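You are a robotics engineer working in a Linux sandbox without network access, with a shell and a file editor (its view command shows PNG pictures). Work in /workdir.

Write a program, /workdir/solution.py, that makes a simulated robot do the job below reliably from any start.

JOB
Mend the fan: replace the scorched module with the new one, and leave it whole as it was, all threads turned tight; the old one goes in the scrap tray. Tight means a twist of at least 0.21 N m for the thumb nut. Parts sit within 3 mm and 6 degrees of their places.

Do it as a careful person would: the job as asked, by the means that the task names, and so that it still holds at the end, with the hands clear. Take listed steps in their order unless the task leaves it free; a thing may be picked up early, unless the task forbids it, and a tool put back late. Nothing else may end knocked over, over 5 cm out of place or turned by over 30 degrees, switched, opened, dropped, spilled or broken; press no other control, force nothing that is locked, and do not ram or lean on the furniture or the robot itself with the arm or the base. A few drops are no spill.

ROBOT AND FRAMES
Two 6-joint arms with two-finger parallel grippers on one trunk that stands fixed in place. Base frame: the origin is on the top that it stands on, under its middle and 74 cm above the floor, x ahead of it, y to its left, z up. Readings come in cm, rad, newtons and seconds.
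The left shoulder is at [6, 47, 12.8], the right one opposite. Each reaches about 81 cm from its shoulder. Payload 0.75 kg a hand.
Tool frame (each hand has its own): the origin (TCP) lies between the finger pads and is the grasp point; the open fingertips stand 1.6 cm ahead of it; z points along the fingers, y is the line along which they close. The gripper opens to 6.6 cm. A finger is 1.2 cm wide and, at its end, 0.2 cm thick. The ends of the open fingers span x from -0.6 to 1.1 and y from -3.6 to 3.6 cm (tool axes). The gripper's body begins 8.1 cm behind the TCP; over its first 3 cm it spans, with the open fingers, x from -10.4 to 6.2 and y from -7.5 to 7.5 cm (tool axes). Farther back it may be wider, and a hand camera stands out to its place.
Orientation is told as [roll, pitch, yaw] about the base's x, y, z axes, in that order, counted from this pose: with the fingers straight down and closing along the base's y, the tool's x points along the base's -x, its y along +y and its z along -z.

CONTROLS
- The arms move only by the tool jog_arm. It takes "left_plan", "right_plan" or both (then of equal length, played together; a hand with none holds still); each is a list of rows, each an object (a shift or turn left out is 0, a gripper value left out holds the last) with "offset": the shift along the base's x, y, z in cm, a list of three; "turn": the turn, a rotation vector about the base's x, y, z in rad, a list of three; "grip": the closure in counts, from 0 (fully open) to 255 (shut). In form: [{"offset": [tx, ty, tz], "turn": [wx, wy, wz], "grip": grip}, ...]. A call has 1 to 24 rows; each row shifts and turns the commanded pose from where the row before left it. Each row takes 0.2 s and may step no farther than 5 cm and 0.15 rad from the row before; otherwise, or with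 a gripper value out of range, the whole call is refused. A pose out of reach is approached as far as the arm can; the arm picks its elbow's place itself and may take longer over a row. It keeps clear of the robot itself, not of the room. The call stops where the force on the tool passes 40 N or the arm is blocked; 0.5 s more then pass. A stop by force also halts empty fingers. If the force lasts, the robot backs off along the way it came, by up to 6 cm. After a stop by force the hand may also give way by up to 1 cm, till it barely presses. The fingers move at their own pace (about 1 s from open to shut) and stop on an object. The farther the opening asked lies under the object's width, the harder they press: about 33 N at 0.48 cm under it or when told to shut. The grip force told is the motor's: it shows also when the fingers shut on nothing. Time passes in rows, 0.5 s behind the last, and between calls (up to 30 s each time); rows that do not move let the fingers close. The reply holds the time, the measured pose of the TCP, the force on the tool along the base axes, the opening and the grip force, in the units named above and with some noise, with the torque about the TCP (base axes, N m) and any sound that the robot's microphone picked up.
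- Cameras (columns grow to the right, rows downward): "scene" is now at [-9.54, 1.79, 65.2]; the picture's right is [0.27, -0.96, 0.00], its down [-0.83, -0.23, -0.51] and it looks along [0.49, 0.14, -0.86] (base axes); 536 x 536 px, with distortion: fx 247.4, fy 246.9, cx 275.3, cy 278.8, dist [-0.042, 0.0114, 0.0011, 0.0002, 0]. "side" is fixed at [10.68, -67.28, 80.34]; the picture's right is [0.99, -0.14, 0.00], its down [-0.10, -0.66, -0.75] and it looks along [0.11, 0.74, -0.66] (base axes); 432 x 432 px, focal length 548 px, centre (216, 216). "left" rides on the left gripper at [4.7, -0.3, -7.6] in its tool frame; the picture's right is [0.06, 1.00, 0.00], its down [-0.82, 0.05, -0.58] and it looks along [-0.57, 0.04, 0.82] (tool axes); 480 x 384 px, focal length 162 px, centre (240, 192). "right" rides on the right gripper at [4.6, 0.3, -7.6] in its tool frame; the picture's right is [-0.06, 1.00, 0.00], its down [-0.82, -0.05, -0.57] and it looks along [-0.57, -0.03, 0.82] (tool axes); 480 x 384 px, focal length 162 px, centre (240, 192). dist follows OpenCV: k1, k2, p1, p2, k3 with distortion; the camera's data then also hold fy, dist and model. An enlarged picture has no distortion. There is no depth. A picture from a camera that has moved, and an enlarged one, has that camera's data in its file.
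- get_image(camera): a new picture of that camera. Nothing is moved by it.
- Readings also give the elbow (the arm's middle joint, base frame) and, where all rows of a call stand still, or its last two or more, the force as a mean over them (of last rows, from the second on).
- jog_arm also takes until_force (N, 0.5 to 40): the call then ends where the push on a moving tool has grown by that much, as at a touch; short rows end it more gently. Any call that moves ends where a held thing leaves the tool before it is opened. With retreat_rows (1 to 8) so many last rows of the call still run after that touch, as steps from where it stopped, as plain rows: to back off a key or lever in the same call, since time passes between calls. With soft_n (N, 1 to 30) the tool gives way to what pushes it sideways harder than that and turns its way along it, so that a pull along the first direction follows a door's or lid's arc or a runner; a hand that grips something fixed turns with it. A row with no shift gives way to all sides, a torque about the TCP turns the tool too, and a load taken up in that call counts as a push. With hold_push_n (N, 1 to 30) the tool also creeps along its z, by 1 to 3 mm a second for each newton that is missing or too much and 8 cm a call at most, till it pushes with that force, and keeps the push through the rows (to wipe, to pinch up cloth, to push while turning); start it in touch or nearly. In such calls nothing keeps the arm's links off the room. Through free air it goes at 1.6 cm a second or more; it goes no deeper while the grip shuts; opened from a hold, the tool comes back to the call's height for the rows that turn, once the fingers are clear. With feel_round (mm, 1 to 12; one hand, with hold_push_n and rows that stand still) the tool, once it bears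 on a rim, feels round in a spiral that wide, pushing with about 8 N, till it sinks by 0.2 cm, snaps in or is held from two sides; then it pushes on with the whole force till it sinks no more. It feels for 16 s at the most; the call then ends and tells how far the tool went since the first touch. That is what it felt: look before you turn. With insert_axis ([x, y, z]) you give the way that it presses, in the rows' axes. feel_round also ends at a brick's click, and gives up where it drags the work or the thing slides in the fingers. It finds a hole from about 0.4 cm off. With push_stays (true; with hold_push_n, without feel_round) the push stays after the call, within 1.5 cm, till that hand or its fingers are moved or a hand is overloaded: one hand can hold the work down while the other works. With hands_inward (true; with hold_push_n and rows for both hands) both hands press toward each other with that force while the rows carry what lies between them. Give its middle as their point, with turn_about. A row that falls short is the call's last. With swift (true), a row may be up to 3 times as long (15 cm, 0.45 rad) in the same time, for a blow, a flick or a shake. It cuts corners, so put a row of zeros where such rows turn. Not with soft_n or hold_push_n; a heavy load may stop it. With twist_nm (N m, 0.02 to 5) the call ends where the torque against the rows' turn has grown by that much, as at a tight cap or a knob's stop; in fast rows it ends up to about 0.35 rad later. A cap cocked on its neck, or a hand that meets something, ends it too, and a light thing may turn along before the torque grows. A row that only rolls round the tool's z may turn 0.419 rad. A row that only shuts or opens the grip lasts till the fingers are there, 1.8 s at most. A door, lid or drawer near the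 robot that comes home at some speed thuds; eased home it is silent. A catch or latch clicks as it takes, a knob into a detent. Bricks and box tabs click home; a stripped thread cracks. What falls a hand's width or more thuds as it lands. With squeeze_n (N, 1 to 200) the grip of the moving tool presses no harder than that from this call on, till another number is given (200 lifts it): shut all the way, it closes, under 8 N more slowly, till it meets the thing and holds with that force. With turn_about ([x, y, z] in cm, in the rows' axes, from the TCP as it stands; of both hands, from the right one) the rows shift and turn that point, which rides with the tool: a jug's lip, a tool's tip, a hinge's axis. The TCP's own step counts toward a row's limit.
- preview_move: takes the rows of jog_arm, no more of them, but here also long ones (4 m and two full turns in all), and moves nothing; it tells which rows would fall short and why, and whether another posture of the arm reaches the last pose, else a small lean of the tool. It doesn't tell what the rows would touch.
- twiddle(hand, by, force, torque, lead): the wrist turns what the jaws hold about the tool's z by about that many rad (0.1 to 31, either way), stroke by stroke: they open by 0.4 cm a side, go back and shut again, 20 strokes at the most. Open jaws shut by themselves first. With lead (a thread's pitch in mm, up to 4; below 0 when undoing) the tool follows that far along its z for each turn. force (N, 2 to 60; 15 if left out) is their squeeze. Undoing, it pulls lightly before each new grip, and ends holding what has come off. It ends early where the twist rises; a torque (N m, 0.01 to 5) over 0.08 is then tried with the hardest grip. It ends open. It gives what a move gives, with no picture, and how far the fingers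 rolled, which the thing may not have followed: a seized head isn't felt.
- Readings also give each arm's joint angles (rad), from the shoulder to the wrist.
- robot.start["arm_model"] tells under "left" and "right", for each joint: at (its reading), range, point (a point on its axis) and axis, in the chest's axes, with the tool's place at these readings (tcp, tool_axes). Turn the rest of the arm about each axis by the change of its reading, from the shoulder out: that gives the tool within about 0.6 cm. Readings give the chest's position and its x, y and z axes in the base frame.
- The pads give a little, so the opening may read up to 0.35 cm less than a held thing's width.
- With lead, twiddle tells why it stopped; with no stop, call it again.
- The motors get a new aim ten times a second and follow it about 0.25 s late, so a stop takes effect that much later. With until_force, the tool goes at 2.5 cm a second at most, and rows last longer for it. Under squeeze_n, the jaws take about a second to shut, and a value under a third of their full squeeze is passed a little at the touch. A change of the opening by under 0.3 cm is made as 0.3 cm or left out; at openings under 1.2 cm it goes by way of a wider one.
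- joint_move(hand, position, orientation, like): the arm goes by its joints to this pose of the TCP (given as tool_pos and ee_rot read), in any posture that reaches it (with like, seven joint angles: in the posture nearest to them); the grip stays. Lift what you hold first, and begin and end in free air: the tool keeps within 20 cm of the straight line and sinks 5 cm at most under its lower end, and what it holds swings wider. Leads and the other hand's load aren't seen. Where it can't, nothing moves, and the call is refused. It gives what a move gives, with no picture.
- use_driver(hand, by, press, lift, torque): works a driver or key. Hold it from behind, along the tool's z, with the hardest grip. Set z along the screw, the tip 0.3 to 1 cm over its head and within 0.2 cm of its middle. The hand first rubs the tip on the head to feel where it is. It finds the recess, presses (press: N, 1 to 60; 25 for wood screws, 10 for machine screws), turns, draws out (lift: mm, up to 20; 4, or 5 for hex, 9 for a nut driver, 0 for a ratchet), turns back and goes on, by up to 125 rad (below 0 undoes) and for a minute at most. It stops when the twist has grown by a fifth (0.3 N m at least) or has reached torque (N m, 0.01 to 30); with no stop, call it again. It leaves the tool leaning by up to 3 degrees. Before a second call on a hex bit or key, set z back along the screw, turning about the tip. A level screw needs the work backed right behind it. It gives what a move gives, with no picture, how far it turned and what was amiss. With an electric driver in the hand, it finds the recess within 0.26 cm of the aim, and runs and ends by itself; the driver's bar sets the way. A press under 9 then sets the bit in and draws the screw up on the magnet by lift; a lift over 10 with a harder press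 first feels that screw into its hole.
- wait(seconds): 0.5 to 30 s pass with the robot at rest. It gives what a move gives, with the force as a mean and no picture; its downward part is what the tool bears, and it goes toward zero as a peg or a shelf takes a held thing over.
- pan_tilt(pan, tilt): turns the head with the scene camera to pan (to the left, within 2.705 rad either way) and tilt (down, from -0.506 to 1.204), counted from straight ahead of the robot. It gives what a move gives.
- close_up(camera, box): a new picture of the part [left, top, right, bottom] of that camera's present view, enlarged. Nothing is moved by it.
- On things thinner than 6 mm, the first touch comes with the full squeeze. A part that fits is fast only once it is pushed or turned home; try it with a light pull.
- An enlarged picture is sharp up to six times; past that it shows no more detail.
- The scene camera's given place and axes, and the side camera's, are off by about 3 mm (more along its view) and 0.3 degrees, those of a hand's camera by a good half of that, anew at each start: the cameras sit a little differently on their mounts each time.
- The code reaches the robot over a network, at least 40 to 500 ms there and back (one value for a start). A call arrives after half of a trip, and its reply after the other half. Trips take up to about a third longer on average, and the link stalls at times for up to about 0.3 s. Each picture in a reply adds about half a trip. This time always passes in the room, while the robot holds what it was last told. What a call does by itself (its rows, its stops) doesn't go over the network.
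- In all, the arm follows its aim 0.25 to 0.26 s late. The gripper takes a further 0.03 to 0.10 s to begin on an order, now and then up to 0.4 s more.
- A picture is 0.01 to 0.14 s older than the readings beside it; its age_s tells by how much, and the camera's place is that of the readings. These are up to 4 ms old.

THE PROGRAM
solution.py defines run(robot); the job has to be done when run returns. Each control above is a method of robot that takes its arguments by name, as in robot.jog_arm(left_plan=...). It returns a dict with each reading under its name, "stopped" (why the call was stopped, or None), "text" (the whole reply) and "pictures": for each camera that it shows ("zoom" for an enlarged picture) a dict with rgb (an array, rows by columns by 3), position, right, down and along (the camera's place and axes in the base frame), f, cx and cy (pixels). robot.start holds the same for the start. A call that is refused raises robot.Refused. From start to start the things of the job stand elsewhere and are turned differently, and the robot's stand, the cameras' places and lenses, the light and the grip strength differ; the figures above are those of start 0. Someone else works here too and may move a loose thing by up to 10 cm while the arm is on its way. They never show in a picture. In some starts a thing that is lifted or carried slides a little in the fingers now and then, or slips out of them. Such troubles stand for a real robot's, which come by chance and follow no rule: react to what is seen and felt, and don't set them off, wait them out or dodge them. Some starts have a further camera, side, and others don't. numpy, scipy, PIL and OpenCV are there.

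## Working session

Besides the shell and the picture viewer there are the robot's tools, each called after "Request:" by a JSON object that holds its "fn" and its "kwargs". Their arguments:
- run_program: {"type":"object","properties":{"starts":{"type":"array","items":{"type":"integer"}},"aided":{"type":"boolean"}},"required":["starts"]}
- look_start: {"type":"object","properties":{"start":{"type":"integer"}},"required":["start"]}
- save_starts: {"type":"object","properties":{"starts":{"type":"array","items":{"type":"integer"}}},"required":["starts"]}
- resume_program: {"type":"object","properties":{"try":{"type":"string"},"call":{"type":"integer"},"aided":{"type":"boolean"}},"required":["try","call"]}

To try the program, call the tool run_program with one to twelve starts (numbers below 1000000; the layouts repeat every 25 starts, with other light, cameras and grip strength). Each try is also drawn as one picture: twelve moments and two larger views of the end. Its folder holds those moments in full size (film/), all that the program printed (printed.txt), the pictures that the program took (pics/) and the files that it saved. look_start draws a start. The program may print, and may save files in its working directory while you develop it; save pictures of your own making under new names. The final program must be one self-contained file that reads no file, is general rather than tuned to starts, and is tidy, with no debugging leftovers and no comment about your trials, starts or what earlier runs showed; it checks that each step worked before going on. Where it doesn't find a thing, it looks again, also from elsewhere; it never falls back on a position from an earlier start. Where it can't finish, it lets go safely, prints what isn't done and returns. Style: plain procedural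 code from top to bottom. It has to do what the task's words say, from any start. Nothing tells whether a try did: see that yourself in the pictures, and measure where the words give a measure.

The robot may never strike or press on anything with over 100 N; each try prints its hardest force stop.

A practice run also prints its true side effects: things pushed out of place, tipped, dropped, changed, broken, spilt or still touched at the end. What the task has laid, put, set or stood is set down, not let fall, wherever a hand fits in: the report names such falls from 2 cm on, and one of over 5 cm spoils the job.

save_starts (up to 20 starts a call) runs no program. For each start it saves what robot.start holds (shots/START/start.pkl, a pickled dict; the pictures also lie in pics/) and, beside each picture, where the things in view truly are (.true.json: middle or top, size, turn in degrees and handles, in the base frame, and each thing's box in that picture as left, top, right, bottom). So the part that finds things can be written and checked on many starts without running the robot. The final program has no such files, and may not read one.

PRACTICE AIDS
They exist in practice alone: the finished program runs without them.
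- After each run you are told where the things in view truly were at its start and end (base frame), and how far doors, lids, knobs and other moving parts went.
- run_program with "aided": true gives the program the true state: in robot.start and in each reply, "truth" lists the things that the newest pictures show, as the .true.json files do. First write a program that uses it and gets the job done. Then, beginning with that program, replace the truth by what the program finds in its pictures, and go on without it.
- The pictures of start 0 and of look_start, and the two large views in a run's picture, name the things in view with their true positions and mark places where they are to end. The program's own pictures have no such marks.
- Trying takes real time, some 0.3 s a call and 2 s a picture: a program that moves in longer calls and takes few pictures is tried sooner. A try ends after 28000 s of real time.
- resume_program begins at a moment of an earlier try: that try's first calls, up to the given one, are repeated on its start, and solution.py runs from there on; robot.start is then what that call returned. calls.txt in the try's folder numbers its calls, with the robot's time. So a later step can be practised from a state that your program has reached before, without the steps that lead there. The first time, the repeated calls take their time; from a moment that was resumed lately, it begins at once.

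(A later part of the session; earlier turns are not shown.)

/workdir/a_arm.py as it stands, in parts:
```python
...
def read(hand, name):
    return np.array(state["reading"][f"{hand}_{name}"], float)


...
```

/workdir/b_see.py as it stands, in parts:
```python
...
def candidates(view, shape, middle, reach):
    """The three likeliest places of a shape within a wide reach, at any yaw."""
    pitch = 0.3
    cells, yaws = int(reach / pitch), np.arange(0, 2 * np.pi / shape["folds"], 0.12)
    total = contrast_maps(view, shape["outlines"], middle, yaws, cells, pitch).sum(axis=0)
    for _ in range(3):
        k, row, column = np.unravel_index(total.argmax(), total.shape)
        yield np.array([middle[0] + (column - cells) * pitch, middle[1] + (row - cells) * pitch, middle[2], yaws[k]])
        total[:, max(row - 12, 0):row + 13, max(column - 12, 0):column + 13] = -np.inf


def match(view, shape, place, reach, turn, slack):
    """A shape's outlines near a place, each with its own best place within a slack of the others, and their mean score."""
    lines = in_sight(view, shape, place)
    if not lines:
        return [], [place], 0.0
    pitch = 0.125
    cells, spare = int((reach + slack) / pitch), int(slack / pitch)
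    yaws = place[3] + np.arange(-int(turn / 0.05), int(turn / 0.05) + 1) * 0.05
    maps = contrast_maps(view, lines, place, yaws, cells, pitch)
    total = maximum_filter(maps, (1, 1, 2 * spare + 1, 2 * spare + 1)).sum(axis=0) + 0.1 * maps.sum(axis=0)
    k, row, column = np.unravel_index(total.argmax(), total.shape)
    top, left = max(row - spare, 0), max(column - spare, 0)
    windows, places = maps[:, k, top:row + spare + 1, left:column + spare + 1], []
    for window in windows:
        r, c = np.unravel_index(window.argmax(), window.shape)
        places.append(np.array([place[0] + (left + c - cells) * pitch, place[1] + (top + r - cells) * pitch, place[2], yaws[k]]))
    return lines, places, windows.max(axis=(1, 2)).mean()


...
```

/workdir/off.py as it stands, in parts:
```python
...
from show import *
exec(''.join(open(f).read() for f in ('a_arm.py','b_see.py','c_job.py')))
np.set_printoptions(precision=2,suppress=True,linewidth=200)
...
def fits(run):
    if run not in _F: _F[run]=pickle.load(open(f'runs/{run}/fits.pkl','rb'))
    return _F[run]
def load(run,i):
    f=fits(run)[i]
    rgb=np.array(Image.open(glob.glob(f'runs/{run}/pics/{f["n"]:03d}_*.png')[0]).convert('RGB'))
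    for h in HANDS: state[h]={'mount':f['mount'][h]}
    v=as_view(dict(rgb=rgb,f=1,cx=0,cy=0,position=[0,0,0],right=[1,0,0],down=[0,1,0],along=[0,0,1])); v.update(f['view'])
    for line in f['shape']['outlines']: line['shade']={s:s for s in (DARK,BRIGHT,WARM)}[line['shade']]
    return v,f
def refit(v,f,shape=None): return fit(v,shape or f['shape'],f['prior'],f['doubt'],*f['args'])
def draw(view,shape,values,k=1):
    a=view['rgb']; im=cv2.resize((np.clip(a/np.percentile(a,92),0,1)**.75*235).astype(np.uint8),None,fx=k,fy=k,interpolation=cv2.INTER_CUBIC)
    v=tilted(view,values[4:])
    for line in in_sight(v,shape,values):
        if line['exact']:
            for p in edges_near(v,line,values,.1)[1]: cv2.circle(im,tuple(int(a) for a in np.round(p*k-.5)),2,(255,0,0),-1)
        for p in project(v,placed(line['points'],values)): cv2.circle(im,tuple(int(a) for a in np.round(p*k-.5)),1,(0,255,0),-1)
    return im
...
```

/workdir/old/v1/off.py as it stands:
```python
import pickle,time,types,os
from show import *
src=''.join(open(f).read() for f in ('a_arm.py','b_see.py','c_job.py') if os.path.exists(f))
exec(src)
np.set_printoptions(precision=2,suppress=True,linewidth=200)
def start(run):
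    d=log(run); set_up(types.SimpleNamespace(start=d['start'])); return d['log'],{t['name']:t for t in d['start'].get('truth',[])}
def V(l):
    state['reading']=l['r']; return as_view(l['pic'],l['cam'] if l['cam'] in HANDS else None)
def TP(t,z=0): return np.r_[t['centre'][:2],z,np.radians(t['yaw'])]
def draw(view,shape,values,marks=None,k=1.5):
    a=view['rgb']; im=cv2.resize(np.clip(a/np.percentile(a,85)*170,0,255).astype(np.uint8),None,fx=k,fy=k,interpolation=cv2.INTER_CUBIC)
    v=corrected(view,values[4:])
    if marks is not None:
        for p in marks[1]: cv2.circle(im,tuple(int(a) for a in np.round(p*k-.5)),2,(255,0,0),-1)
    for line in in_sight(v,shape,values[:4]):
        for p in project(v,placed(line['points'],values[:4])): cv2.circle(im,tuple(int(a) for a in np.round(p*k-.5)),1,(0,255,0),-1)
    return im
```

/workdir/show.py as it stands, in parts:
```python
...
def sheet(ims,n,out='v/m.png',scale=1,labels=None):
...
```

```bash
cd /workdir && python - <<'E'
s=open('off.py').read()
s=s.replace('''    rgb=np.array(Image.open(glob.glob(f'runs/{run}/pics/{f["n"]:03d}_*.png')[0]).convert('RGB'))''','''    rgb=np.array(Image.open(picture_of(run,f['n'])).convert('RGB'))''')
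s=s.replace('''def load(run,i):''','''def picture_of(run,n):
    calls=[l.split() for l in open(f'runs/{run}/calls.txt')]
    k=[int(c[0]) for c in calls if len(c)>3 and c[3] in('close_up','get_image')]
    files=sorted((p for p in glob.glob(f'runs/{run}/pics/*.png') if not os.path.basename(p).startswith('000_')),key=lambda p:int(os.path.basename(p).split('_')[0]))
    return files[sum(c<=n for c in k)-1]
def load(run,i):''')
open('off.py','w').write(s)
E
python off.py 016_0 8 9 11 21 22 24 32 46; grep -v "set_grip" runs/016_start0/trace.txt | cut -c1-170 | head -90
```

```text
   0    0.0  > find fan
   3    1.3  < find [30.95 17.48  0.    4.44]
   3    1.3  > find new module
   6    3.2  < find [13.38  6.2   0.    1.08]
   6    3.2  > find scrap tray
   9    4.9  < find [13.2  28.82  0.    0.6 ]
   9    4.9  > calibrate fan
  13   10.1   fit#0 2 at [ 0.02 -0.07  0.04] d(mm) [ 0.19 -0.66  0.37] dyaw 0.1 tilt [0. 0.] sc 0.91 sh 0.98
  17   14.5   fit#1 4 at [31.03 17.72 -0.02] d(mm) [ 0.81  2.44 -0.15] dyaw 1.4 tilt [-2.46  2.66] sc 0.96 sh 0.81
  25   21.7   fit#2 4 at [31.06 17.7   0.19] d(mm) [ 0.29 -0.14  2.03] dyaw 0.1 tilt [0.31 0.23] sc 0.98 sh 0.93
  33   28.9   fit#3 4 at [31.04 17.72  0.17] d(mm) [-0.23  0.13 -0.16] dyaw -0.2 tilt [0.21 0.29] sc 0.95 sh 0.88
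  42   38.8   fit#4 4 at [31.09 17.79  0.07] d(mm) [ 0.57  0.72 -0.98] dyaw 0.2 tilt [-0.1  -0.05] sc 0.99 sh 0.89
  42   38.8  < calibrate wrist [ 3.49 -0.03 -0.24] mount [0.39 1.12 0.2 ] [0.21 0.2  0.  ]
  42   38.8  > unscrew fan thumb nut
  49   51.8    fit#5 4 at [31.05 17.68  0.11] d(mm) [ 0.1  -0.78  0.32] dyaw -0.1 tilt [-0.13  0.01] sc 0.92 sh 0.85
  53   54.6    fit#6 4 at [31.04 17.65  0.16] d(mm) [-0.13 -0.31  0.55] dyaw 0.1 tilt [-0.11  0.02] sc 0.91 sh 0.94
  60   61.3   < grip_nut tcp [31.02 17.64 13.55] F [ 0.3 -1.1 -0.4] Tz 0.02 foot=[30.6, 17.6, 6.1]/-104.0 nut=[30.6, 17.6, 12.0]/-104.0
  63   66.4   < turn_pressed False q6 -1.46 tcp [31.05 17.58 13.55] F [-0.4  1.1  3. ] Tz -0.07
  70   76.0    fit#7 4 at [31.07 17.57  0.15] d(mm) [ 0.3  -0.83 -0.1 ] dyaw 0.2 tilt [-0.12 -0.02] sc 0.93 sh 0.90
  77   82.3   < grip_nut tcp [31.04 17.54 13.6 ] F [ 4.8 -5.8  0.2] Tz 0.03 foot=[30.6, 17.5, 6.1]/-103.0 nut=[30.6, 17.5, 12.1]/-164.0
  87   94.8    fit#8 4 at [31.18 17.52  0.44] d(mm) [ 1.12 -0.46  2.86] dyaw 0.2 tilt [0.02 0.14] sc 0.90 sh 0.40
  94  101.2   < grip_nut tcp [31.17 17.55 14.02] F [-5.   4.4  0. ] Tz 0.01 foot=[30.5, 17.5, 6.1]/-103.0 nut=[30.5, 17.5, 12.2]/136.0
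 100  110.3    fit#9 4 at [31.23 17.21  0.32] d(mm) [ 0.45 -3.09 -1.16] dyaw 2.6 tilt [-0.06  0.24] sc 0.93 sh 0.41
 103  113.4   < grip_nut tcp [31.19 17.21 13.85] F [ 0.2 -1.3  4.7] Tz 0.02 foot=[30.7, 17.2, 6.1]/-101.0 nut=[30.7, 17.2, 12.2]/75.0
 108  121.8    fit#10 4 at [31.4  17.05  0.48] d(mm) [ 1.68 -1.61  1.61] dyaw -1.1 tilt [-0.05  0.16] sc 0.93 sh 0.45
 115  128.3   < grip_nut tcp [31.44 17.09 14.22] F [ 5.8 -6.7 -0.2] Tz 0.02 foot=[30.7, 17.1, 6.1]/-101.0 nut=[30.7, 17.1, 12.3]/15.0
 122  138.3    fit#11 4 at [31.74 17.58  0.57] d(mm) [3.49 5.27 0.9 ] dyaw 11.8 tilt [-0.13  0.02] sc 0.93 sh 0.42
 129  144.9   < grip_nut tcp [31.73 17.73 14.17] F [-0.4  0.1  1.1] Tz -0.02 foot=[31.0, 17.7, 6.1]/-90.0 nut=[31.0, 17.7, 12.4]/-45.0
 139  157.8    fit#12 4 at [31.58 17.96  0.14] d(mm) [-1.65  3.84 -4.32] dyaw 3.5 tilt [-0.14 -0.01] sc 0.94 sh 0.73
 146  164.1   < grip_nut tcp [31.56 17.92 13.85] F [ 5.6 -5.9  0.1] Tz -0.03 foot=[31.2, 17.8, 6.1]/-86.0 nut=[31.2, 17.8, 12.5]/-107.0
 155  175.9    fit#13 4 at [31.77 17.9   0.45] d(mm) [ 1.9  -0.63  3.1 ] dyaw -1.3 tilt [0.02 0.13] sc 0.94 sh 0.36
 155  175.9    > find fan
 161  187.4    < find [31.33 17.96  0.    4.8 ]
 168  200.0    fit#14 4 at [31.74 17.88  0.41] d(mm) [ 4.13 -0.87  4.05] dyaw -3.8 tilt [-0.09  0.15] sc 0.92 sh 0.38
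 168  200.0    > find fan
 174  211.3    < find [31.38 17.96  0.    4.8 ]
 181  224.2    fit#15 4 at [31.57 17.89  0.16] d(mm) [ 1.88 -0.73  1.61] dyaw -2.0 tilt [-0.14  0.01] sc 0.93 sh 0.78
 188  230.5   < grip_nut tcp [31.73 17.78 14.29] F [ 3.9 -5.7 -0.1] Tz 0.05 foot=[31.1, 17.8, 6.1]/-86.0 nut=[31.1, 17.8, 12.6]/-169.0
 193  237.1   < slide left 0.06 side [0.4 0.4] tcp [31.76 17.6  15.24] F [ 1.4  0.4 -5.8] Tz 0.0
 194  237.1   fit#16 3 at [31.67 17.93  0.21] d(mm) [1.01 0.4  0.5 ] dyaw 1.6 tilt [ 0.01 -0.05] sc 0.98 sh 0.83
 194  237.1  < unscrew foot=[31.2, 17.8, 6.1]/-85.0 head=[29.5, 17.6, 9.0]/-85.0 nut=[31.3, 17.7, 13.5]/130.0 new=[13.4, 6.2, 1.7]/-118.0 sco=[31.2, 17.8, 6.5]/-85.0
 200  247.4  < free_spot [41.79 31.45  0.   -1.98]
 200  247.4  > set_down
 203  255.4   > check_hold
 204  255.4    fit#17 1 at [ 0.25  0.02 -2.3 ] d(mm) [ 2.52  0.24 -1.99] dyaw 0.0 tilt [-0.   -0.62] sc 1.00 sh 1.00
 208  259.0   < slide left 0.01 side [ 0.53 -0.16] tcp [41.92 31.67  3.21] F [ 9.8 -3.9 -4.4] Tz 0.07
 215  264.8   < slide left 1.26 side [0.53 0.74] tcp [41.92 31.76  2.36] F [1.5 1.3 9.6] Tz -0.03
 219  268.3   < slide left 0.09 side [0.6 1.3] tcp [41.77 31.62  5.37] F [ 0.1  0.  -5.8] Tz 0.07
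 219  268.3  < set_down foot=[31.2, 17.8, 6.1]/-85.0 head=[29.5, 17.6, 9.0]/-85.0 nut=[41.7, 31.6, 0.8]/-76.0 new=[13.4, 6.2, 1.7]/-118.0 sco=[31.2, 17.8, 6.5]/-85.0
 219  268.3  > take fan head fan
 226  279.5   fit#18 3 at [31.7  17.95  0.11] d(mm) [ 1.3   0.54 -0.5 ] dyaw 1.5 tilt [-0.12 -0.05] sc 0.90 sh 0.87
 229  281.6   fit#19 3 at [31.65 17.87  0.16] d(mm) [-0.5  -0.8   0.46] dyaw -0.1 tilt [-0.11  0.04] sc 0.98 sh 0.95
 234  285.2   fit#20 3 at [31.64 17.83  0.18] d(mm) [-0.1  -0.36  0.27] dyaw -0.2 tilt [-0.05  0.04] sc 0.88 sh 0.87
 248  297.9   < slide left 0.07 side [1.03 0.1 ] tcp [31.74 17.84 17.11] F [-1.1  1.9 -6.4] Tz -0.05
 248  297.9  < take foot=[31.2, 17.7, 6.1]/-85.0 head=[29.5, 17.6, 15.1]/-86.0 nut=[41.7, 31.6, 0.8]/-76.0 new=[13.4, 6.2, 1.7]/-118.0 sco=[31.1, 17.7, 6.5]/-85.0
 253  304.1  < free_spot [34.32 38.91  0.   -1.85]
 253  304.1  > set_down
 256  309.0   > check_hold
 257  309.0    fit#21 2 at [-0.04  0.   -4.08] d(mm) [-0.41  0.04 -0.76] dyaw -0.1 tilt [-0.    0.01] sc 0.98 sh 0.93
 262  313.4   < slide left 0.05 side [-1.52  1.11] tcp [34.21 39.01  5.03] F [ 1.4 -1.  -8.2] Tz -0.06
 269  319.1   < slide left 1.21 side [ 0.28 -0.39] tcp [34.39 38.86  4.09] F [-2.2 -1.3  6.8] Tz -0.01
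 273  322.7   < slide left 0.00 side [-1.1  0.4] tcp [34.31 39.04  7.04] F [ 1.   0.8 -5.8] Tz -0.05
 273  322.7  < set_down foot=[31.2, 17.7, 6.1]/-85.0 head=[32.5, 39.2, 2.2]/-105.0 nut=[41.7, 31.6, 0.8]/-76.0 new=[13.4, 6.2, 1.7]/-118.0 sco=[31.1, 17.7, 6.5]/-85.0
 273  322.7  > take scorched module fan
 279  329.6   fit#22 2 at [31.58 17.84  0.21] d(mm) [-0.59  0.13  0.23] dyaw -0.3 tilt [-0.11  0.04] sc 0.94 sh 0.76
 282  331.8   fit#23 2 at [31.51 17.76  0.25] d(mm) [-0.73 -0.83  0.39] dyaw 0.0 tilt [-0.04  0.07] sc 0.95 sh 0.88
 287  335.3   fit#24 2 at [31.48 17.69  0.27] d(mm) [-0.22 -0.7   0.29] dyaw 0.1 tilt [0.02 0.13] sc 0.94 sh 0.87
 303  350.1   < slide left 0.00 side [-0.24  0.1 ] tcp [31.46 17.7  14.52] F [ 0.1 -0.3  2.7] Tz 0.02
 303  350.1  < take foot=[31.1, 17.7, 6.1]/-85.0 head=[32.5, 39.2, 2.2]/-105.0 nut=[41.7, 31.6, 0.8]/-76.0 new=[13.4, 6.2, 1.7]/-118.0 sco=[31.1, 17.6, 13.3]/-86.0
 303  350.1  > check_hold
 304  350.1   fit#25 1 at [-0.07  0.02 -1.29] d(mm) [-0.73  0.18 -0.43] dyaw 0.3 tilt [0.01 0.7 ] sc 0.91 sh 1.00
 313  359.6  fit#26 2 at [14.16 28.88  0.21] d(mm) [9.55 0.51 2.1 ] dyaw -1.3 tilt [-0.  0.] sc 0.65 sh 0.98
 320  364.8  fit#27 2 at [14.13 28.91  0.23] d(mm) [-0.29  0.35  0.23] dyaw -0.0 tilt [-0. -0.] sc 0.70 sh 0.98
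 320  364.8  > set_down
 321  366.3   > check_hold
 322  366.3    fit#28 1 at [-0.07  0.01 -1.31] d(mm) [ 0.03 -0.04 -0.16] dyaw -0.0 tilt [0.02 0.69] sc 0.92 sh 1.00
 325  369.0   < slide left 0.00 side [-0.33 -0.44] tcp [14.12 28.8   3.14] F [ 0.8 -0.1  3.9] Tz 0.07
 332  374.7   < slide left 1.11 side [ 1.37 -0.24] tcp [14.29 28.82  2.15] F [ 3.7  4.  13. ] Tz -0.06
 338  379.9   < slide left 0.10 side [-0.3  0.6] tcp [14.18 28.89  5.07] F [-1.  -0.3  3.1] Tz -0.07
 338  379.9  < set_down foot=[31.1, 17.7, 6.1]/-85.0 head=[32.5, 39.2, 2.2]/-105.0 nut=[41.7, 31.6, 0.8]/-76.0 new=[13.4, 6.2, 1.7]/-118.0 sco=[13.1, 28.7, 0.7]/-56.0
 338  379.9  > take new module new module
 344  386.8   fit#29 2 at [13.69  6.    0.61] d(mm) [ 3.15 -1.97  6.11] dyaw -0.8 tilt [0.01 0.01] sc 0.95 sh 1.00
 346  388.1   fit#30 2 at [13.63  5.92  0.58] d(mm) [-0.64 -0.8  -0.27] dyaw 0.0 tilt [0.01 0.01] sc 0.96 sh 1.00
 353  393.3   fit#31 2 at [13.58  5.89  0.56] d(mm) [-0.45 -0.3  -0.2 ] dyaw 0.0 tilt [0.02 0.02] sc 0.95 sh 1.00
 360  400.2   < slide left 0.06 side [0.49 0.17] tcp [13.63  5.91  4.65] F [ 0.8 -1.8 -6.4] Tz 0.02
 360  400.2  < take foot=[31.1, 17.7, 6.1]/-85.0 head=[32.5, 39.2, 2.2]/-105.0 nut=[41.7, 31.6, 0.8]/-76.0 new=[13.4, 6.2, 3.1]/-119.0 sco=[13.1, 28.7, 0.7]/-56.0
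 360  400.2  > put_on_stud fan
 366  409.0   fit#32 1 at [31.35 18.    0.87] d(mm) [-1.35  3.06  5.93] dyaw -5.2 tilt [-0. -0.] sc 1.00 sh 0.39
 366  409.0   > find fan
 371  415.9   < find [30.93 17.56  0.    4.82]
```

View /workdir/v/m.png

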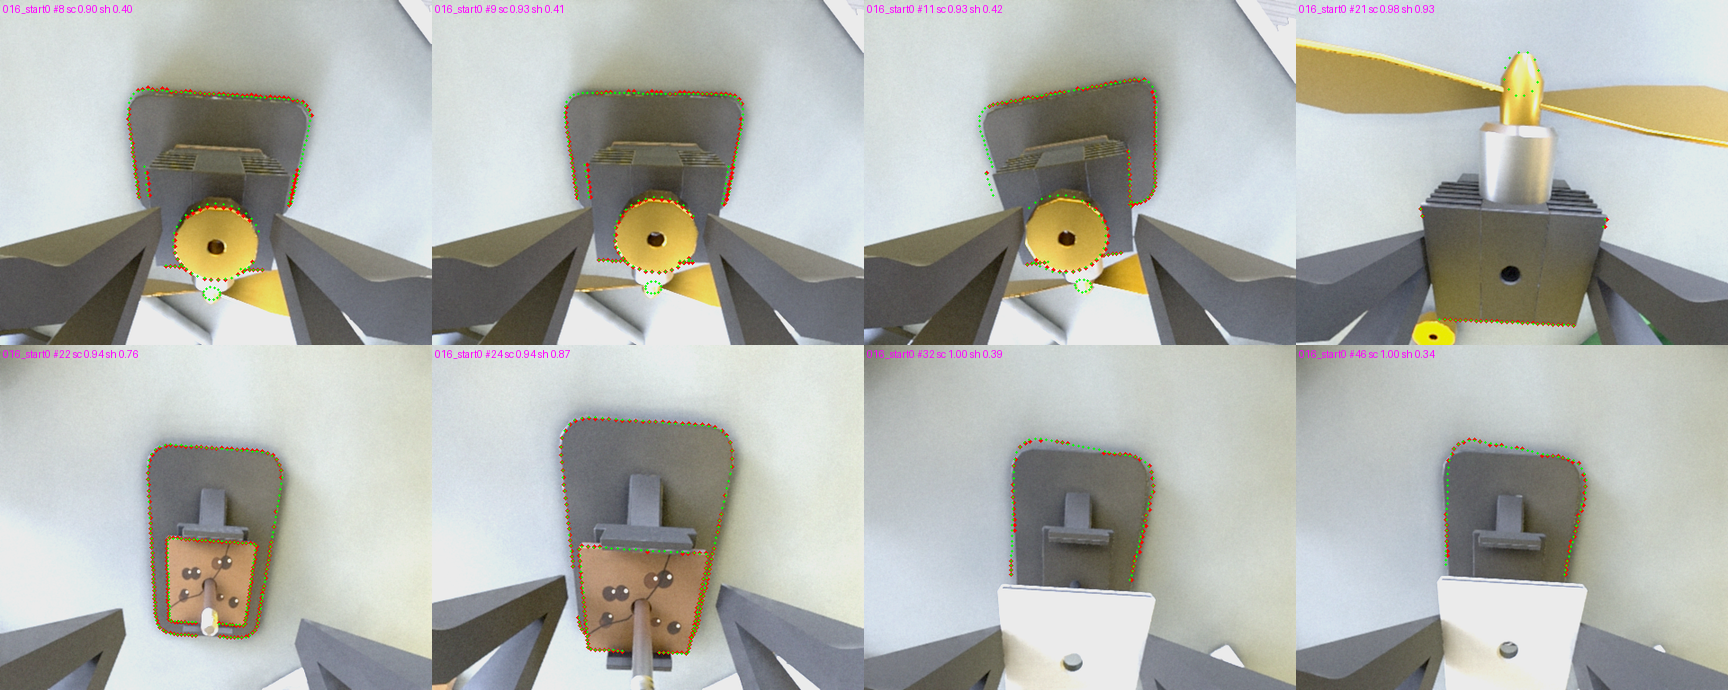

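```bash
cd /workdir && grep -v -E "set_grip|check_hold" runs/016_start16/trace.txt | cut -c1-200 | awk 'NR>8' | grep -v -E "^ *[0-9]+ +[0-9.]+ +> find" | head -100 | cut -c1-175
```

```text
  20   25.6   fit#1 4 at [ 9.7  23.58  0.03] d(mm) [-9.01 -3.19  0.25] dyaw 7.7 tilt [ 2.71 -2.81] sc 0.97 sh 0.85
  26   37.2   fit#2 4 at [ 9.52 23.52 -0.05] d(mm) [-1.83 -0.61 -0.78] dyaw 0.0 tilt [ 2.24 -3.27] sc 0.97 sh 0.90
  34   46.9   fit#3 4 at [ 9.69 23.49  0.14] d(mm) [ 1.79 -0.26  1.9 ] dyaw 0.1 tilt [ 0.14 -0.15] sc 1.00 sh 0.89
  40   55.1   fit#4 4 at [ 9.76 23.5   0.14] d(mm) [0.67 0.1  0.04] dyaw 0.1 tilt [ 0.35 -0.04] sc 0.95 sh 0.81
  49   66.8   fit#5 4 at [ 9.75 23.55  0.14] d(mm) [-0.09  0.46 -0.06] dyaw -0.3 tilt [0.31 0.24] sc 0.99 sh 0.94
  49   66.8  < calibrate wrist [-3.55  1.84  0.32] mount [ 0.34  2.59 -0.59] [-0.16  0.19 -0.  ]
  49   66.8  > unscrew fan thumb nut
  55   80.2    fit#6 4 at [ 9.73 23.55  0.14] d(mm) [0.22 0.13 0.1 ] dyaw -0.0 tilt [-0.04 -0.1 ] sc 0.93 sh 0.95
  62   87.7    fit#7 4 at [ 9.75 23.58  0.15] d(mm) [0.14 0.27 0.08] dyaw -0.0 tilt [-0.03 -0.05] sc 0.90 sh 0.92
  69   96.8   < grip_nut tcp [ 9.75 23.55 13.31] F [ 0.2 -3.1  0.1] Tz -0.02 foot=[11.0, 24.0, 6.1]/-165.0 nut=[11.0, 24.0, 12.0]/-165.0
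  72  102.7   < turn_pressed False q6 -1.50 tcp [ 9.8  23.41 13.27] F [0.3 0.4 5.8] Tz -0.05
  82  117.3    fit#8 4 at [ 9.83 23.23  0.47] d(mm) [ 0.85 -3.43  3.14] dyaw 3.0 tilt [0.09 0.04] sc 0.91 sh 0.40
  88  130.8    < find [10.52 23.75  0.    3.31]
  97  149.0    fit#9 4 at [ 9.93 23.51  0.2 ] d(mm) [-5.89 -2.4   2.04] dyaw 8.3 tilt [-0.03 -0.06] sc 0.85 sh 0.77
 104  158.7   < grip_nut tcp [10.03 23.57 13.55] F [-1.1  1.8 -0.2] Tz 0.01 foot=[11.2, 24.1, 6.1]/-164.0 nut=[11.2, 24.1, 12.1]/133.0
 114  174.0    fit#10 4 at [ 9.97 23.69  0.15] d(mm) [ 0.31  1.81 -0.58] dyaw -0.2 tilt [-0.06 -0.03] sc 0.86 sh 0.91
 119  180.5   < grip_nut tcp [ 9.9  23.74 13.78] F [ 2.2 -3.2 -0.2] Tz 0.03 foot=[11.2, 24.1, 6.1]/-164.0 nut=[11.2, 24.1, 12.2]/73.0
 124  190.2    fit#11 4 at [ 9.77 23.52  0.06] d(mm) [-1.96 -1.74 -0.84] dyaw -8.9 tilt [ 0.04 -0.08] sc 0.60 sh 0.35
 130  203.2    < find [10.62 23.99  0.    5.93]
 132  210.7    STOP jog_arm stopped in row 6 (left hand): the force on the tool passed its limit at 44 N (the readings are from after the stop); the commanded pose is now the 
 133  210.7    fit#12 4 at [ 9.88 23.45  0.16] d(mm) [-7.37 -5.41  1.64] dyaw -0.2 tilt [-0.03 -0.03] sc 0.95 sh 0.91
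 142  221.0    fit#13 4 at [ 9.85 23.53  0.16] d(mm) [-0.31  0.78 -0.  ] dyaw -0.3 tilt [0.01 0.05] sc 0.93 sh 0.83
 149  230.0   < grip_nut tcp [ 9.87 23.59 13.47] F [-0.4  2.9  3.6] Tz 0.07 foot=[11.1, 24.0, 6.1]/-23.0 nut=[11.1, 24.0, 12.2]/14.0
 159  244.4    fit#14 4 at [ 9.87 23.57  0.14] d(mm) [ 0.23  0.39 -0.28] dyaw 0.3 tilt [-0.03 -0.06] sc 0.95 sh 0.71
 166  253.6   < grip_nut tcp [ 9.9  23.55 13.97] F [-1.2  1.3 -2.9] Tz 0.01 foot=[11.1, 24.0, 6.1]/-23.0 nut=[11.1, 24.0, 12.3]/-169.0
 175  267.8    fit#15 4 at [10.42 23.26  0.7 ] d(mm) [ 5.5  -3.15  5.65] dyaw 16.4 tilt [-0.03 -0.05] sc 0.73 sh 0.16
 181  281.3    < find [10.77 24.05  0.    7.  ]
 190  297.9    fit#16 4 at [10.2  23.48  0.27] d(mm) [-5.76 -5.61  2.72] dyaw -1.2 tilt [-0.1   0.07] sc 0.97 sh 0.32
 196  309.3    < find [10.77 24.05  0.    7.  ]
 204  324.9    fit#17 4 at [10.19 23.47  0.35] d(mm) [-5.83 -5.8   3.46] dyaw -1.5 tilt [-0.11  0.05] sc 0.97 sh 0.34
 210  336.5    < find [10.77 24.05  0.    7.  ]
 215  348.6    fit#18 4 at [10.14 23.45  0.23] d(mm) [-6.34 -5.92  2.29] dyaw -1.0 tilt [-0.05  0.1 ] sc 0.96 sh 0.33
 221  360.2    < find [10.77 24.05  0.    7.  ]
 230  376.6    fit#19 4 at [10.23 23.49  0.3 ] d(mm) [-5.41 -5.52  3.02] dyaw -1.7 tilt [-0.1   0.07] sc 0.95 sh 0.38
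 236  388.2    < find [10.77 24.05  0.    7.  ]
 245  404.6    fit#20 4 at [10.16 23.49  0.32] d(mm) [-6.1  -5.6   3.24] dyaw -1.3 tilt [-0.1   0.06] sc 0.97 sh 0.33
 251  415.9    < find [10.77 24.05  0.    7.  ]
 257  429.0    fit#21 4 at [10.17 23.53  0.27] d(mm) [-5.98 -5.2   2.75] dyaw -1.5 tilt [-0.1   0.06] sc 0.97 sh 0.38
 263  440.5    < find [10.77 24.05  0.    7.  ]
 272  456.7    fit#22 4 at [10.16 23.5   0.3 ] d(mm) [-6.13 -5.44  3.05] dyaw -1.4 tilt [-0.11  0.06] sc 0.96 sh 0.34
 278  468.3    < find [10.77 24.05  0.    7.  ]
 287  485.0    fit#23 4 at [10.2  23.51  0.35] d(mm) [-5.75 -5.38  3.45] dyaw -1.4 tilt [-0.12  0.06] sc 0.96 sh 0.33
 293  496.4    < find [10.77 24.05  0.    7.  ]
 302  512.7    fit#24 4 at [10.01 23.45  0.11] d(mm) [-7.63 -6.    1.1 ] dyaw -2.4 tilt [ 0.01 -0.02] sc 0.96 sh 0.71
 309  520.0    fit#25 4 at [10.12 23.61  0.42] d(mm) [1.15 1.66 3.09] dyaw 0.7 tilt [-0.05  0.04] sc 1.00 sh 0.56
 316  528.9   < grip_nut tcp [10.03 23.67 14.37] F [ 0.5 -1.2 -1.7] Tz 0.06 foot=[11.2, 24.1, 6.1]/37.0 nut=[11.2, 24.1, 12.3]/129.0
 323  540.8    fit#26 4 at [10.19 23.69  0.16] d(mm) [ 0.63  0.81 -2.56] dyaw -12.0 tilt [-0.03 -0.11] sc 0.68 sh 0.61
 330  550.0   < grip_nut tcp [10.24 23.74 13.96] F [-0.9  4.7  1.1] Tz 0.04 foot=[11.4, 24.2, 6.1]/-155.0 nut=[11.4, 24.2, 12.3]/38.0
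 340  565.6    fit#27 4 at [10.27 23.68  0.14] d(mm) [ 0.8  -0.15 -0.23] dyaw -0.3 tilt [-0.01 -0.08] sc 0.71 sh 0.73
 347  574.2   < grip_nut tcp [10.37 23.54 14.31] F [-0.8 -0.4  0.2] Tz -0.01 foot=[11.4, 24.2, 6.1]/-155.0 nut=[11.4, 24.2, 12.4]/-23.0
 351  581.1   < slide left 0.65 side [ 0.  -2.3] tcp [10.45 23.24 14.61] F [-0.4 -0.9 -3.1] Tz -0.02
 352  581.1   fit#28 3 at [10.64 23.07  0.79] d(mm) [ 3.79 -6.07  6.52] dyaw 12.2 tilt [0.01 0.01] sc 0.63 sh 0.43
 353  582.9   < slide left 0.03 side [ 0.3 -0.1] tcp [10.48 23.46 14.49] F [ 0.6 -5.3  0.7] Tz 0.04
 360  592.5    fit#29 4 at [10.82 23.51  0.18] d(mm) [ 5.53 -1.72  0.41] dyaw 9.5 tilt [ 0.   -0.06] sc 0.71 sh 0.71
 367  601.5   < grip_nut tcp [10.93 23.46 13.91] F [ 0.6 -1.2  4.5] Tz -0.01 foot=[12.1, 24.0, 6.1]/-145.0 nut=[12.1, 24.0, 12.5]/-86.0
 371  608.4   < slide left 0.81 side [-0.6  1.9] tcp [10.81 23.6  13.97] F [ 1.5 -5.6  2.9] Tz 0.02
 372  608.4   fit#30 3 at [10.83 23.67  0.05] d(mm) [ 0.09  1.62 -1.28] dyaw -0.3 tilt [-0.02 -0.03] sc 0.69 sh 0.84
 372  608.4  < unscrew foot=[12.0, 24.2, 6.1]/-145.0 head=[11.0, 25.6, 9.0]/-144.0 nut=[12.0, 24.2, 12.6]/-147.0 new=[0.0, 13.7, 1.7]/-135.0 sco=[12.0, 24.2, 6.5]/-144.0
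 378  621.4  < free_spot [-5.6  25.25  0.   -3.63]
 378  621.4  > set_down
 381  633.6   STOP jog_arm stopped in row 9 (left hand): the force on the tool passed its limit at 76 N (the readings are from after the stop); the commanded pose is now the m
 382  633.6    fit#31 1 at [ 0.26  0.06 -1.28] d(mm) [2.61 0.6  8.21] dyaw -0.0 tilt [-0.    1.59] sc 0.49 sh 0.64
 385  637.9   < slide left 10.54 side [1.22 1.77] tcp [-5.22 25.36 12.72] F [-2.6 -1.9  5.7] Tz 0.01
 388  641.2   < slide left 12.63 side [1.52 0.77] tcp [-5.19 25.26 12.71] F [ 5.3  9.2 13. ] Tz -0.03
 393  647.1   < slide left 0.08 side [-0.2 -0.4] tcp [-5.33 25.11 15.62] F [-0.2 -1.2 -5.9] Tz 0.02
 393  647.1  < set_down foot=[-3.7, 25.2, 6.1]/-58.0 head=[-5.1, 24.3, 9.0]/-58.0 nut=[-3.7, 25.2, 12.6]/-59.0 new=[0.0, 13.7, 1.7]/-135.0 sco=[-3.7, 25.2, 6.5]/-58.0
 393  647.1  > take fan head fan
 399  656.2   fit#32 3 at [ 7.61 23.92  0.2 ] d(mm) [-32.09   4.15   0.22] dyaw -9.3 tilt [-0. -0.] sc 0.12 sh 0.13
 408  672.6   < find [-3.55 25.27  0.    5.28]
 413  687.0   fit#33 3 at [-5.25 25.23 -0.02] d(mm) [-16.98  -0.41  -0.2 ] dyaw 1.2 tilt [-0.04 -0.06] sc 0.93 sh 0.68
 417  691.3   fit#34 3 at [-5.24 25.26  0.07] d(mm) [0.08 0.29 0.94] dyaw 0.4 tilt [-0.13  0.01] sc 0.86 sh 0.53
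 419  693.3   fit#35 3 at [-5.16 25.33 -0.02] d(mm) [ 0.8   0.65 -0.96] dyaw -0.3 tilt [-0.09  0.02] sc 0.93 sh 0.82
 421  695.1   fit#36 3 at [-5.04 25.31  0.  ] d(mm) [ 1.2  -0.16  0.23] dyaw -0.2 tilt [-0.03  0.  ] sc 0.83 sh 0.69
 440  717.9   < slide left 0.01 side [ 0.21 -0.42] tcp [-5.02 25.27 17.01] F [-0.7 -1.2 -9.7] Tz 0.05
 440  717.9  < take foot=[-3.6, 25.2, 6.1]/-58.0 head=[-5.0, 24.2, 15.1]/-57.0 nut=[-3.6, 25.1, 18.0]/-57.0 new=[0.0, 13.7, 1.7]/-135.0 sco=[-3.6, 25.3, 6.5]/-58.0
 446  731.7  < free_spot [-18.03  14.16   0.    -3.77]
 446  731.7  > set_down
 451  742.7    fit#37 2 at [-0.1  -0.01 -4.14] d(mm) [-0.96 -0.1  -1.42] dyaw -0.1 tilt [-0.   -0.02] sc 0.90 sh 0.52
 455  748.1   < slide left 0.09 side [ 0.09 -0.03] tcp [-18.07  14.07   4.95] F [-0.7  0.6  0.3] Tz 0.0
 462  755.9   < slide left 1.10 side [-1.21 -0.83] tcp [-18.2   13.99   4.04] F [-2.3 -0.6  8.5] Tz -0.1
 468  763.0   < slide left 0.04 side [-0.3 -0.1] tcp [-18.08  13.87   7.1 ] F [-1.5 -1.7  3.5] Tz -0.06
 468  763.0  < set_down foot=[-3.6, 25.2, 6.1]/-58.0 head=[-16.0, 15.5, 2.2]/141.0 nut=[-17.0, 14.2, 5.2]/141.0 new=[0.0, 13.7, 1.7]/-135.0 sco=[-3.6, 25.3, 6.5]/-58.0
 468  763.0  > take scorched module fan
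 473  770.8   fit#38 2 at [-5.13 25.28  0.11] d(mm) [-0.88 -0.36  1.09] dyaw 0.2 tilt [ 0.06 -0.03] sc 0.92 sh 0.78
 475  772.8   fit#39 2 at [-5.   25.29  0.15] d(mm) [1.24 0.09 0.45] dyaw 0.0 tilt [0.14 0.01] sc 0.93 sh 0.80
 480  778.0   fit#40 2 at [-4.93 25.21  0.11] d(mm) [ 0.75 -0.79 -0.42] dyaw 0.2 tilt [0.08 0.02] sc 0.93 sh 0.76
 497  798.2   < slide left 0.05 side [-0.71 -0.36] tcp [-5.   25.17 14.31] F [ 0.7 -1.2 -7.2] Tz 0.0
 497  798.2  < take foot=[-3.5, 25.2, 6.1]/-58.0 head=[-16.0, 15.5, 2.2]/141.0 nut=[-17.0, 14.2, 5.2]/141.0 new=[0.0, 13.7, 1.7]/-135.0 sco=[-3.4, 25.1, 13.5]/-57.0
 498  798.2   fit#41 1 at [-0.08 -0.02 -1.05] d(mm) [-0.79 -0.17  2.02] dyaw -0.1 tilt [-0.01  0.52] sc 0.85 sh 1.00
 505  811.3  fit#42 2 at [33.22 25.36  0.23] d(mm) [ 0.93 -3.43  2.33] dyaw 3.0 tilt [0.01 0.  ] sc 0.74 sh 0.96
 505  811.3  > set_down
 507  813.6    fit#43 1 at [-0.07 -0.03 -1.09] d(mm) [ 0.11 -0.18 -0.42] dyaw 0.1 tilt [-0.01  1.06] sc 0.73 sh 1.00
 512  819.9   < slide left 0.03 side [ 0.96 -0.75] tcp [33.37 25.23  2.89] F [-0.4  0.7 -6.3] Tz -0.01
 519  827.8   < slide left 1.31 side [ 1.06 -0.65] tcp [33.38 25.24  2.13] F [ 0.3 -1.1  7.2] Tz 0.02
 524  833.5   < slide left 0.06 side [-0.3  0.5] tcp [33.39 25.43  5.19] F [ 1.7 -0.1 -7.4] Tz 0.07
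 524  833.5  < set_down foot=[-3.5, 25.2, 6.1]/-58.0 head=[-16.0, 15.5, 2.2]/141.0 nut=[-17.0, 14.2, 5.2]/141.0 new=[0.0, 13.7, 1.7]/-135.0 sco=[33.0, 25.6, 0.7]/-71.0
 524  833.5  > take new module new module
 531  846.2   fit#44 2 at [-1.16 13.49  0.25] d(mm) [-10.35  -2.14   2.48] dyaw 1.8 tilt [0.   0.01] sc 0.97 sh 1.00
 534  849.1   fit#45 2 at [-1.19 13.54  0.27] d(mm) [-0.26  0.55  0.2 ] dyaw -0.0 tilt [0.01 0.01] sc 0.96 sh 1.00
 536  851.0   fit#46 2 at [-1.03 13.51  0.22] d(mm) [ 1.59 -0.31 -0.45] dyaw 0.0 tilt [0.01 0.01] sc 0.95 sh 1.00
```

```bash
cd /workdir && grep STOP runs/016_start16/trace.txt | cut -c1-900; sed -n '126,133p;378,382p' runs/016_start16/calls.txt; cat runs/016_start16/printed.txt | head; python - <<'E'
from off import *
for i in (11,12,30,31):
    f=fits('016_start16')[i]; print(i,f['view'].get('tcp'),f['view'].get('tool'))
E
python off.py 016_16 11 12 15 16 26 28 30 31
```

```text
 132  210.7    STOP jog_arm stopped in row 6 (left hand): the force on the tool passed its limit at 44 N (the readings are from after the stop); the commanded pose is now the measured one | ["left joints allow a turn about the tool's z of: [2.967, -3.142]", 'stops so far: 1, the hardest at 44 N', 'stopped in row 6 (left hand): the force on the tool passed its limit at 44 N (the readings are from after the stop); the commanded pose is now the measured one'] [-0.1  1.9  1.1] [-0.07 -0.11 -0.02]
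 381  633.6   STOP jog_arm stopped in row 9 (left hand): the force on the tool passed its limit at 76 N (the readings are from after the stop); the commanded pose is now the measured one | ["left joints allow a turn about the tool's z of: [1.396, -4.538]", 'stops so far: 2, the hardest at 76 N', 'stopped in row 9 (left hand): the force on the tool passed its limit at 76 N (the readings are from after the stop); the commanded pose is now the measured one'] [0.  2.1 3.1] [-0.2  -0.09 -0.07]
126 198.7 s jog_arm
127 201.8 s jog_arm
128 203.2 s pan_tilt
129 203.7 s get_image
130 204.3 s close_up
131 208.2 s jog_arm
132 210.7 s jog_arm
133 211.1 s close_up
378 622.4 s close_up
379 628.4 s jog_arm
380 631.1 s jog_arm
381 633.6 s jog_arm
382 634.1 s close_up
Not done: the hand does not come into line with the thumb nut
11 [ 9.9  23.68 13.75] [[ 0.74 -0.67 -0.  ]
 [-0.67 -0.74 -0.  ]
 [-0.    0.   -1.  ]]
12 [11.11 22.83 14.75] [[-0.16  0.99 -0.  ]
 [ 0.99  0.16 -0.01]
 [-0.01 -0.   -1.  ]]
30 [10.82 23.64 14.  ] [[-0.4  -0.92 -0.  ]
 [-0.92  0.4   0.01]
 [-0.01  0.01 -1.  ]]
31 [0. 0. 0.] [[-1.  0.  0.]
 [ 0.  1.  0.]
 [ 0.  0. -1.]]
```

View /workdir/v/m.png

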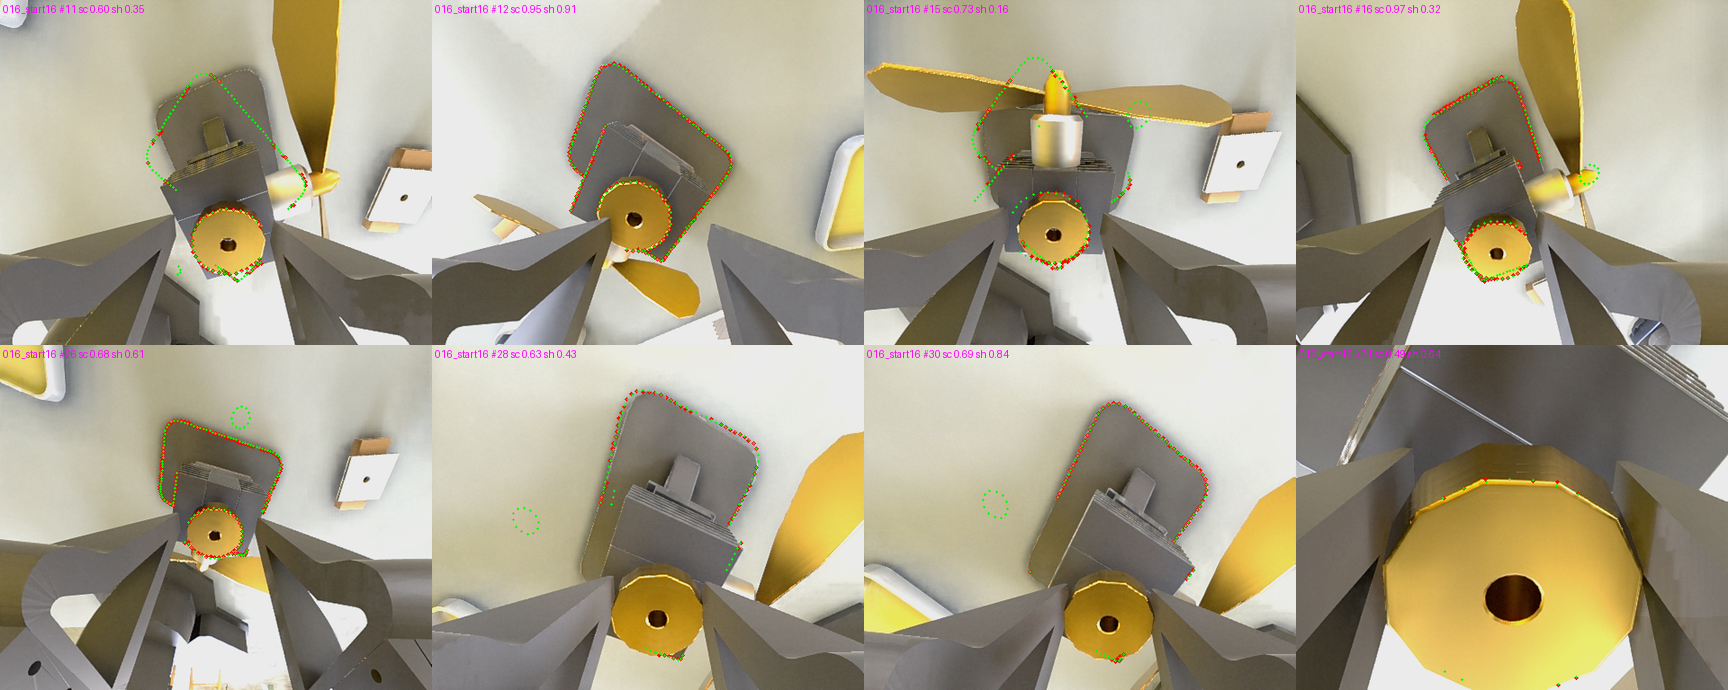

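```bash
cd /workdir && python - <<'E'
s=open('b_see.py').read()
s=s.replace('''def match(view, shape, place, reach, turn, slack):''','''def summit(scores):
    """The index of the highest score; where the top is flat, of its middle."""
    top = np.argwhere(scores > scores.max() - 0.015)
    return top[np.argmin(((top - top.mean(axis=0)) ** 2).sum(axis=1))]


def match(view, shape, place, reach, turn, slack):''')
s=s.replace('''    k, row, column = np.unravel_index(total.argmax(), total.shape)
    top, left''','''    k, row, column = summit(total)
    top, left''')
s=s.replace("r, c = np.unravel_index(window.argmax(), window.shape)","r, c = summit(window)")
open('b_see.py','w').write(s)
E
cat > re.py.tmp <<'E'
E
rm re.py.tmp
cat > refit.py <<'E'
import sys
from off import *
from multiprocessing import Pool
def one(a):
    v,f=load(*a); t=time.process_time(); x,sc,sh=refit(v,f)
    return a,f['score'],f['share'],sc,sh,(x-f['values']),time.process_time()-t,len(f['shape']['outlines'])
if __name__=='__main__':
    runs=[os.path.basename(p) for a in sys.argv[1:] for p in sorted(glob.glob(f'runs/{a}')) if os.path.exists(p+'/fits.pkl')]
    items=[(r,i) for r in runs for i in range(len(fits(r)))]
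    R=Pool(os.cpu_count()).map(one,items)
    for a,s0,h0,sc,sh,d,t,n in R:
        if sh<0.62 or sh<h0-0.1: print(a,n,f'{s0:.2f} {h0:.2f} -> {sc:.2f} {sh:.2f}',d[:3]*10,f'{np.degrees(d[3]):.1f}')
    print(len(R),'mean share',np.mean([r[2] for r in R]),'->',np.mean([r[4] for r in R]),'time',np.mean([r[6] for r in R]))
E
nproc; OMP_NUM_THREADS=1 python refit.py '016_*'
```

```text
2
('016_start0', 8) 4 0.90 0.40 -> 0.90 0.48 [ 0.2  -0.44  0.51] 0.0
('016_start0', 9) 4 0.93 0.41 -> 0.93 0.41 [-0.  0. -0.] -0.0
('016_start0', 10) 4 0.93 0.45 -> 0.92 0.45 [ 0.02 -0.1   0.13] 0.0
('016_start0', 14) 4 0.92 0.38 -> 0.92 0.38 [0.14 0.03 0.21] 0.0
('016_start0', 15) 4 0.93 0.78 -> 0.93 0.33 [2.47 0.17 3.66] -0.9
('016_start0', 20) 3 0.88 0.87 -> 0.95 0.56 [ 6.64  3.46 -7.46] -0.1
('016_start16', 8) 4 0.91 0.40 -> 0.91 0.38 [-0.03  0.11 -0.21] -0.0
('016_start16', 10) 4 0.86 0.91 -> 0.87 0.70 [ 0.15 -0.14  0.19] 0.7
('016_start16', 11) 4 0.60 0.35 -> 0.60 0.16 [ 2.17 -3.38  5.75] 0.2
('016_start16', 15) 4 0.73 0.16 -> 0.74 0.18 [-0.03 -0.1   0.12] 0.4
('016_start16', 16) 4 0.97 0.32 -> 0.96 0.31 [-0.12 -0.05 -0.07] 0.1
('016_start16', 17) 4 0.97 0.34 -> 0.97 0.35 [-0.05 -0.04 -0.05] -0.0
('016_start16', 18) 4 0.96 0.33 -> 0.96 0.35 [-0.17 -0.06 -0.21] -0.1
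('016_start16', 20) 4 0.97 0.33 -> 0.97 0.34 [-0.13  0.   -0.3 ] -0.1
('016_start16', 21) 4 0.97 0.38 -> 0.97 0.36 [-0.09 -0.04  0.01] 0.2
('016_start16', 22) 4 0.96 0.34 -> 0.96 0.31 [-0.11 -0.19 -0.02] -0.1
('016_start16', 23) 4 0.96 0.33 -> 0.96 0.38 [ 0.2  -0.14  0.4 ] -0.3
('016_start16', 25) 4 1.00 0.56 -> 1.00 0.56 [ 0. -0.  0.] 0.0
('016_start16', 26) 4 0.68 0.61 -> 0.69 0.44 [ 0.11 -0.57  0.67] 1.2
('016_start16', 28) 3 0.63 0.43 -> 0.61 0.37 [-3.96  2.16 -6.04] 2.5
('016_start16', 32) 3 0.12 0.13 -> 0.12 0.09 [ 1.88 -3.11 -0.04] 0.4
('016_start16', 37) 2 0.90 0.52 -> 0.91 0.52 [-0. -0.  0.] 0.0
('016_start16', 59) 2 0.75 0.28 -> 0.74 0.26 [-16.49  -5.47  17.42] -0.2
('016_start16', 61) 2 0.75 0.22 -> 0.74 0.45 [-4.24 -0.11 -4.1 ] -0.8
('016_start16', 65) 2 0.68 0.39 -> 0.68 0.39 [-0.  0.  0.] 0.0
('016_start16', 67) 1 0.49 0.26 -> 0.49 0.30 [ 0.43 -0.16  0.32] -4.0
('016_start16', 68) 1 0.51 0.28 -> 0.51 0.22 [-0.33 -0.19 -0.79] -0.2
('016_start16', 69) 1 0.49 0.25 -> 0.49 0.25 [0. 0. 0.] 0.0
('016_start16', 70) 1 0.50 0.25 -> 0.50 0.22 [-0.45 -0.4  -1.12] -0.4
('016_start16', 71) 1 0.48 0.28 -> 0.48 0.28 [-0.03  0.01 -0.02] 0.0
('016_start16', 72) 1 0.51 0.25 -> 0.50 0.25 [0.01 0.01 0.02] -0.4
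('016_start16', 73) 1 0.51 0.22 -> 0.51 0.31 [ 0.26 -0.04 -0.32] 4.1
('016_start16', 74) 1 0.50 0.25 -> 0.49 0.25 [-0.14 -0.19 -0.5 ] 0.0
('016_start16', 75) 1 0.51 0.25 -> 0.50 0.19 [2.44 0.42 2.2 ] 0.2
('016_start16', 76) 1 0.51 0.28 -> 0.49 0.22 [0.53 0.68 1.82] 1.8
('016_start16', 77) 1 0.51 0.23 -> 0.50 0.24 [0.04 0.04 0.12] 0.5
('016_start16', 78) 1 0.51 0.19 -> 0.50 0.22 [-0.07 -0.16 -0.6 ] 1.2
('016_start16', 79) 1 0.50 0.25 -> 0.50 0.25 [-0.01 -0.02 -0.05] -0.1
('016_start16', 80) 1 0.51 0.28 -> 0.50 0.28 [-0.    0.08  0.03] 9.4
141 mean share 0.6073102130164804 -> 0.7231028906473203 time 0.06891664409929078
```

```bash
cd /workdir && cat > t7.py <<'E'
from off import *
ims=[]
for run,i in (('016_start0',9),('016_start16',16),('016_start0',20)):
    v,f=load(run,i); x,sc,sh=refit(v,f); print(v['rgb'].shape, v['f'], x, f['prior'], f['truth']['stove fan foot'].get('yaw'), f['truth']['stove fan head'].get('yaw'))
    ims.append(draw(v,f['shape'],x,2)[100:700,150:800])
sheet(ims,3,scale=1)
E
python t7.py
```

```text
(384, 480, 3) 287.8 [31.23 17.21  0.32  4.52 -0.    0.  ] [31.18 17.52  0.44  4.47  0.    0.  ] -101.0 -101.0
(384, 480, 3) 241.0 [10.18 23.48  0.26  6.98 -0.    0.  ] [10.77 24.05  0.    7.    0.    0.  ] 37.0 39.0
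(384, 480, 3) 219.2 [32.3  18.18 -0.56  4.79 -0.   -0.  ] [31.65 17.87  0.16  4.79  0.    0.  ] -85.0 -85.0
```

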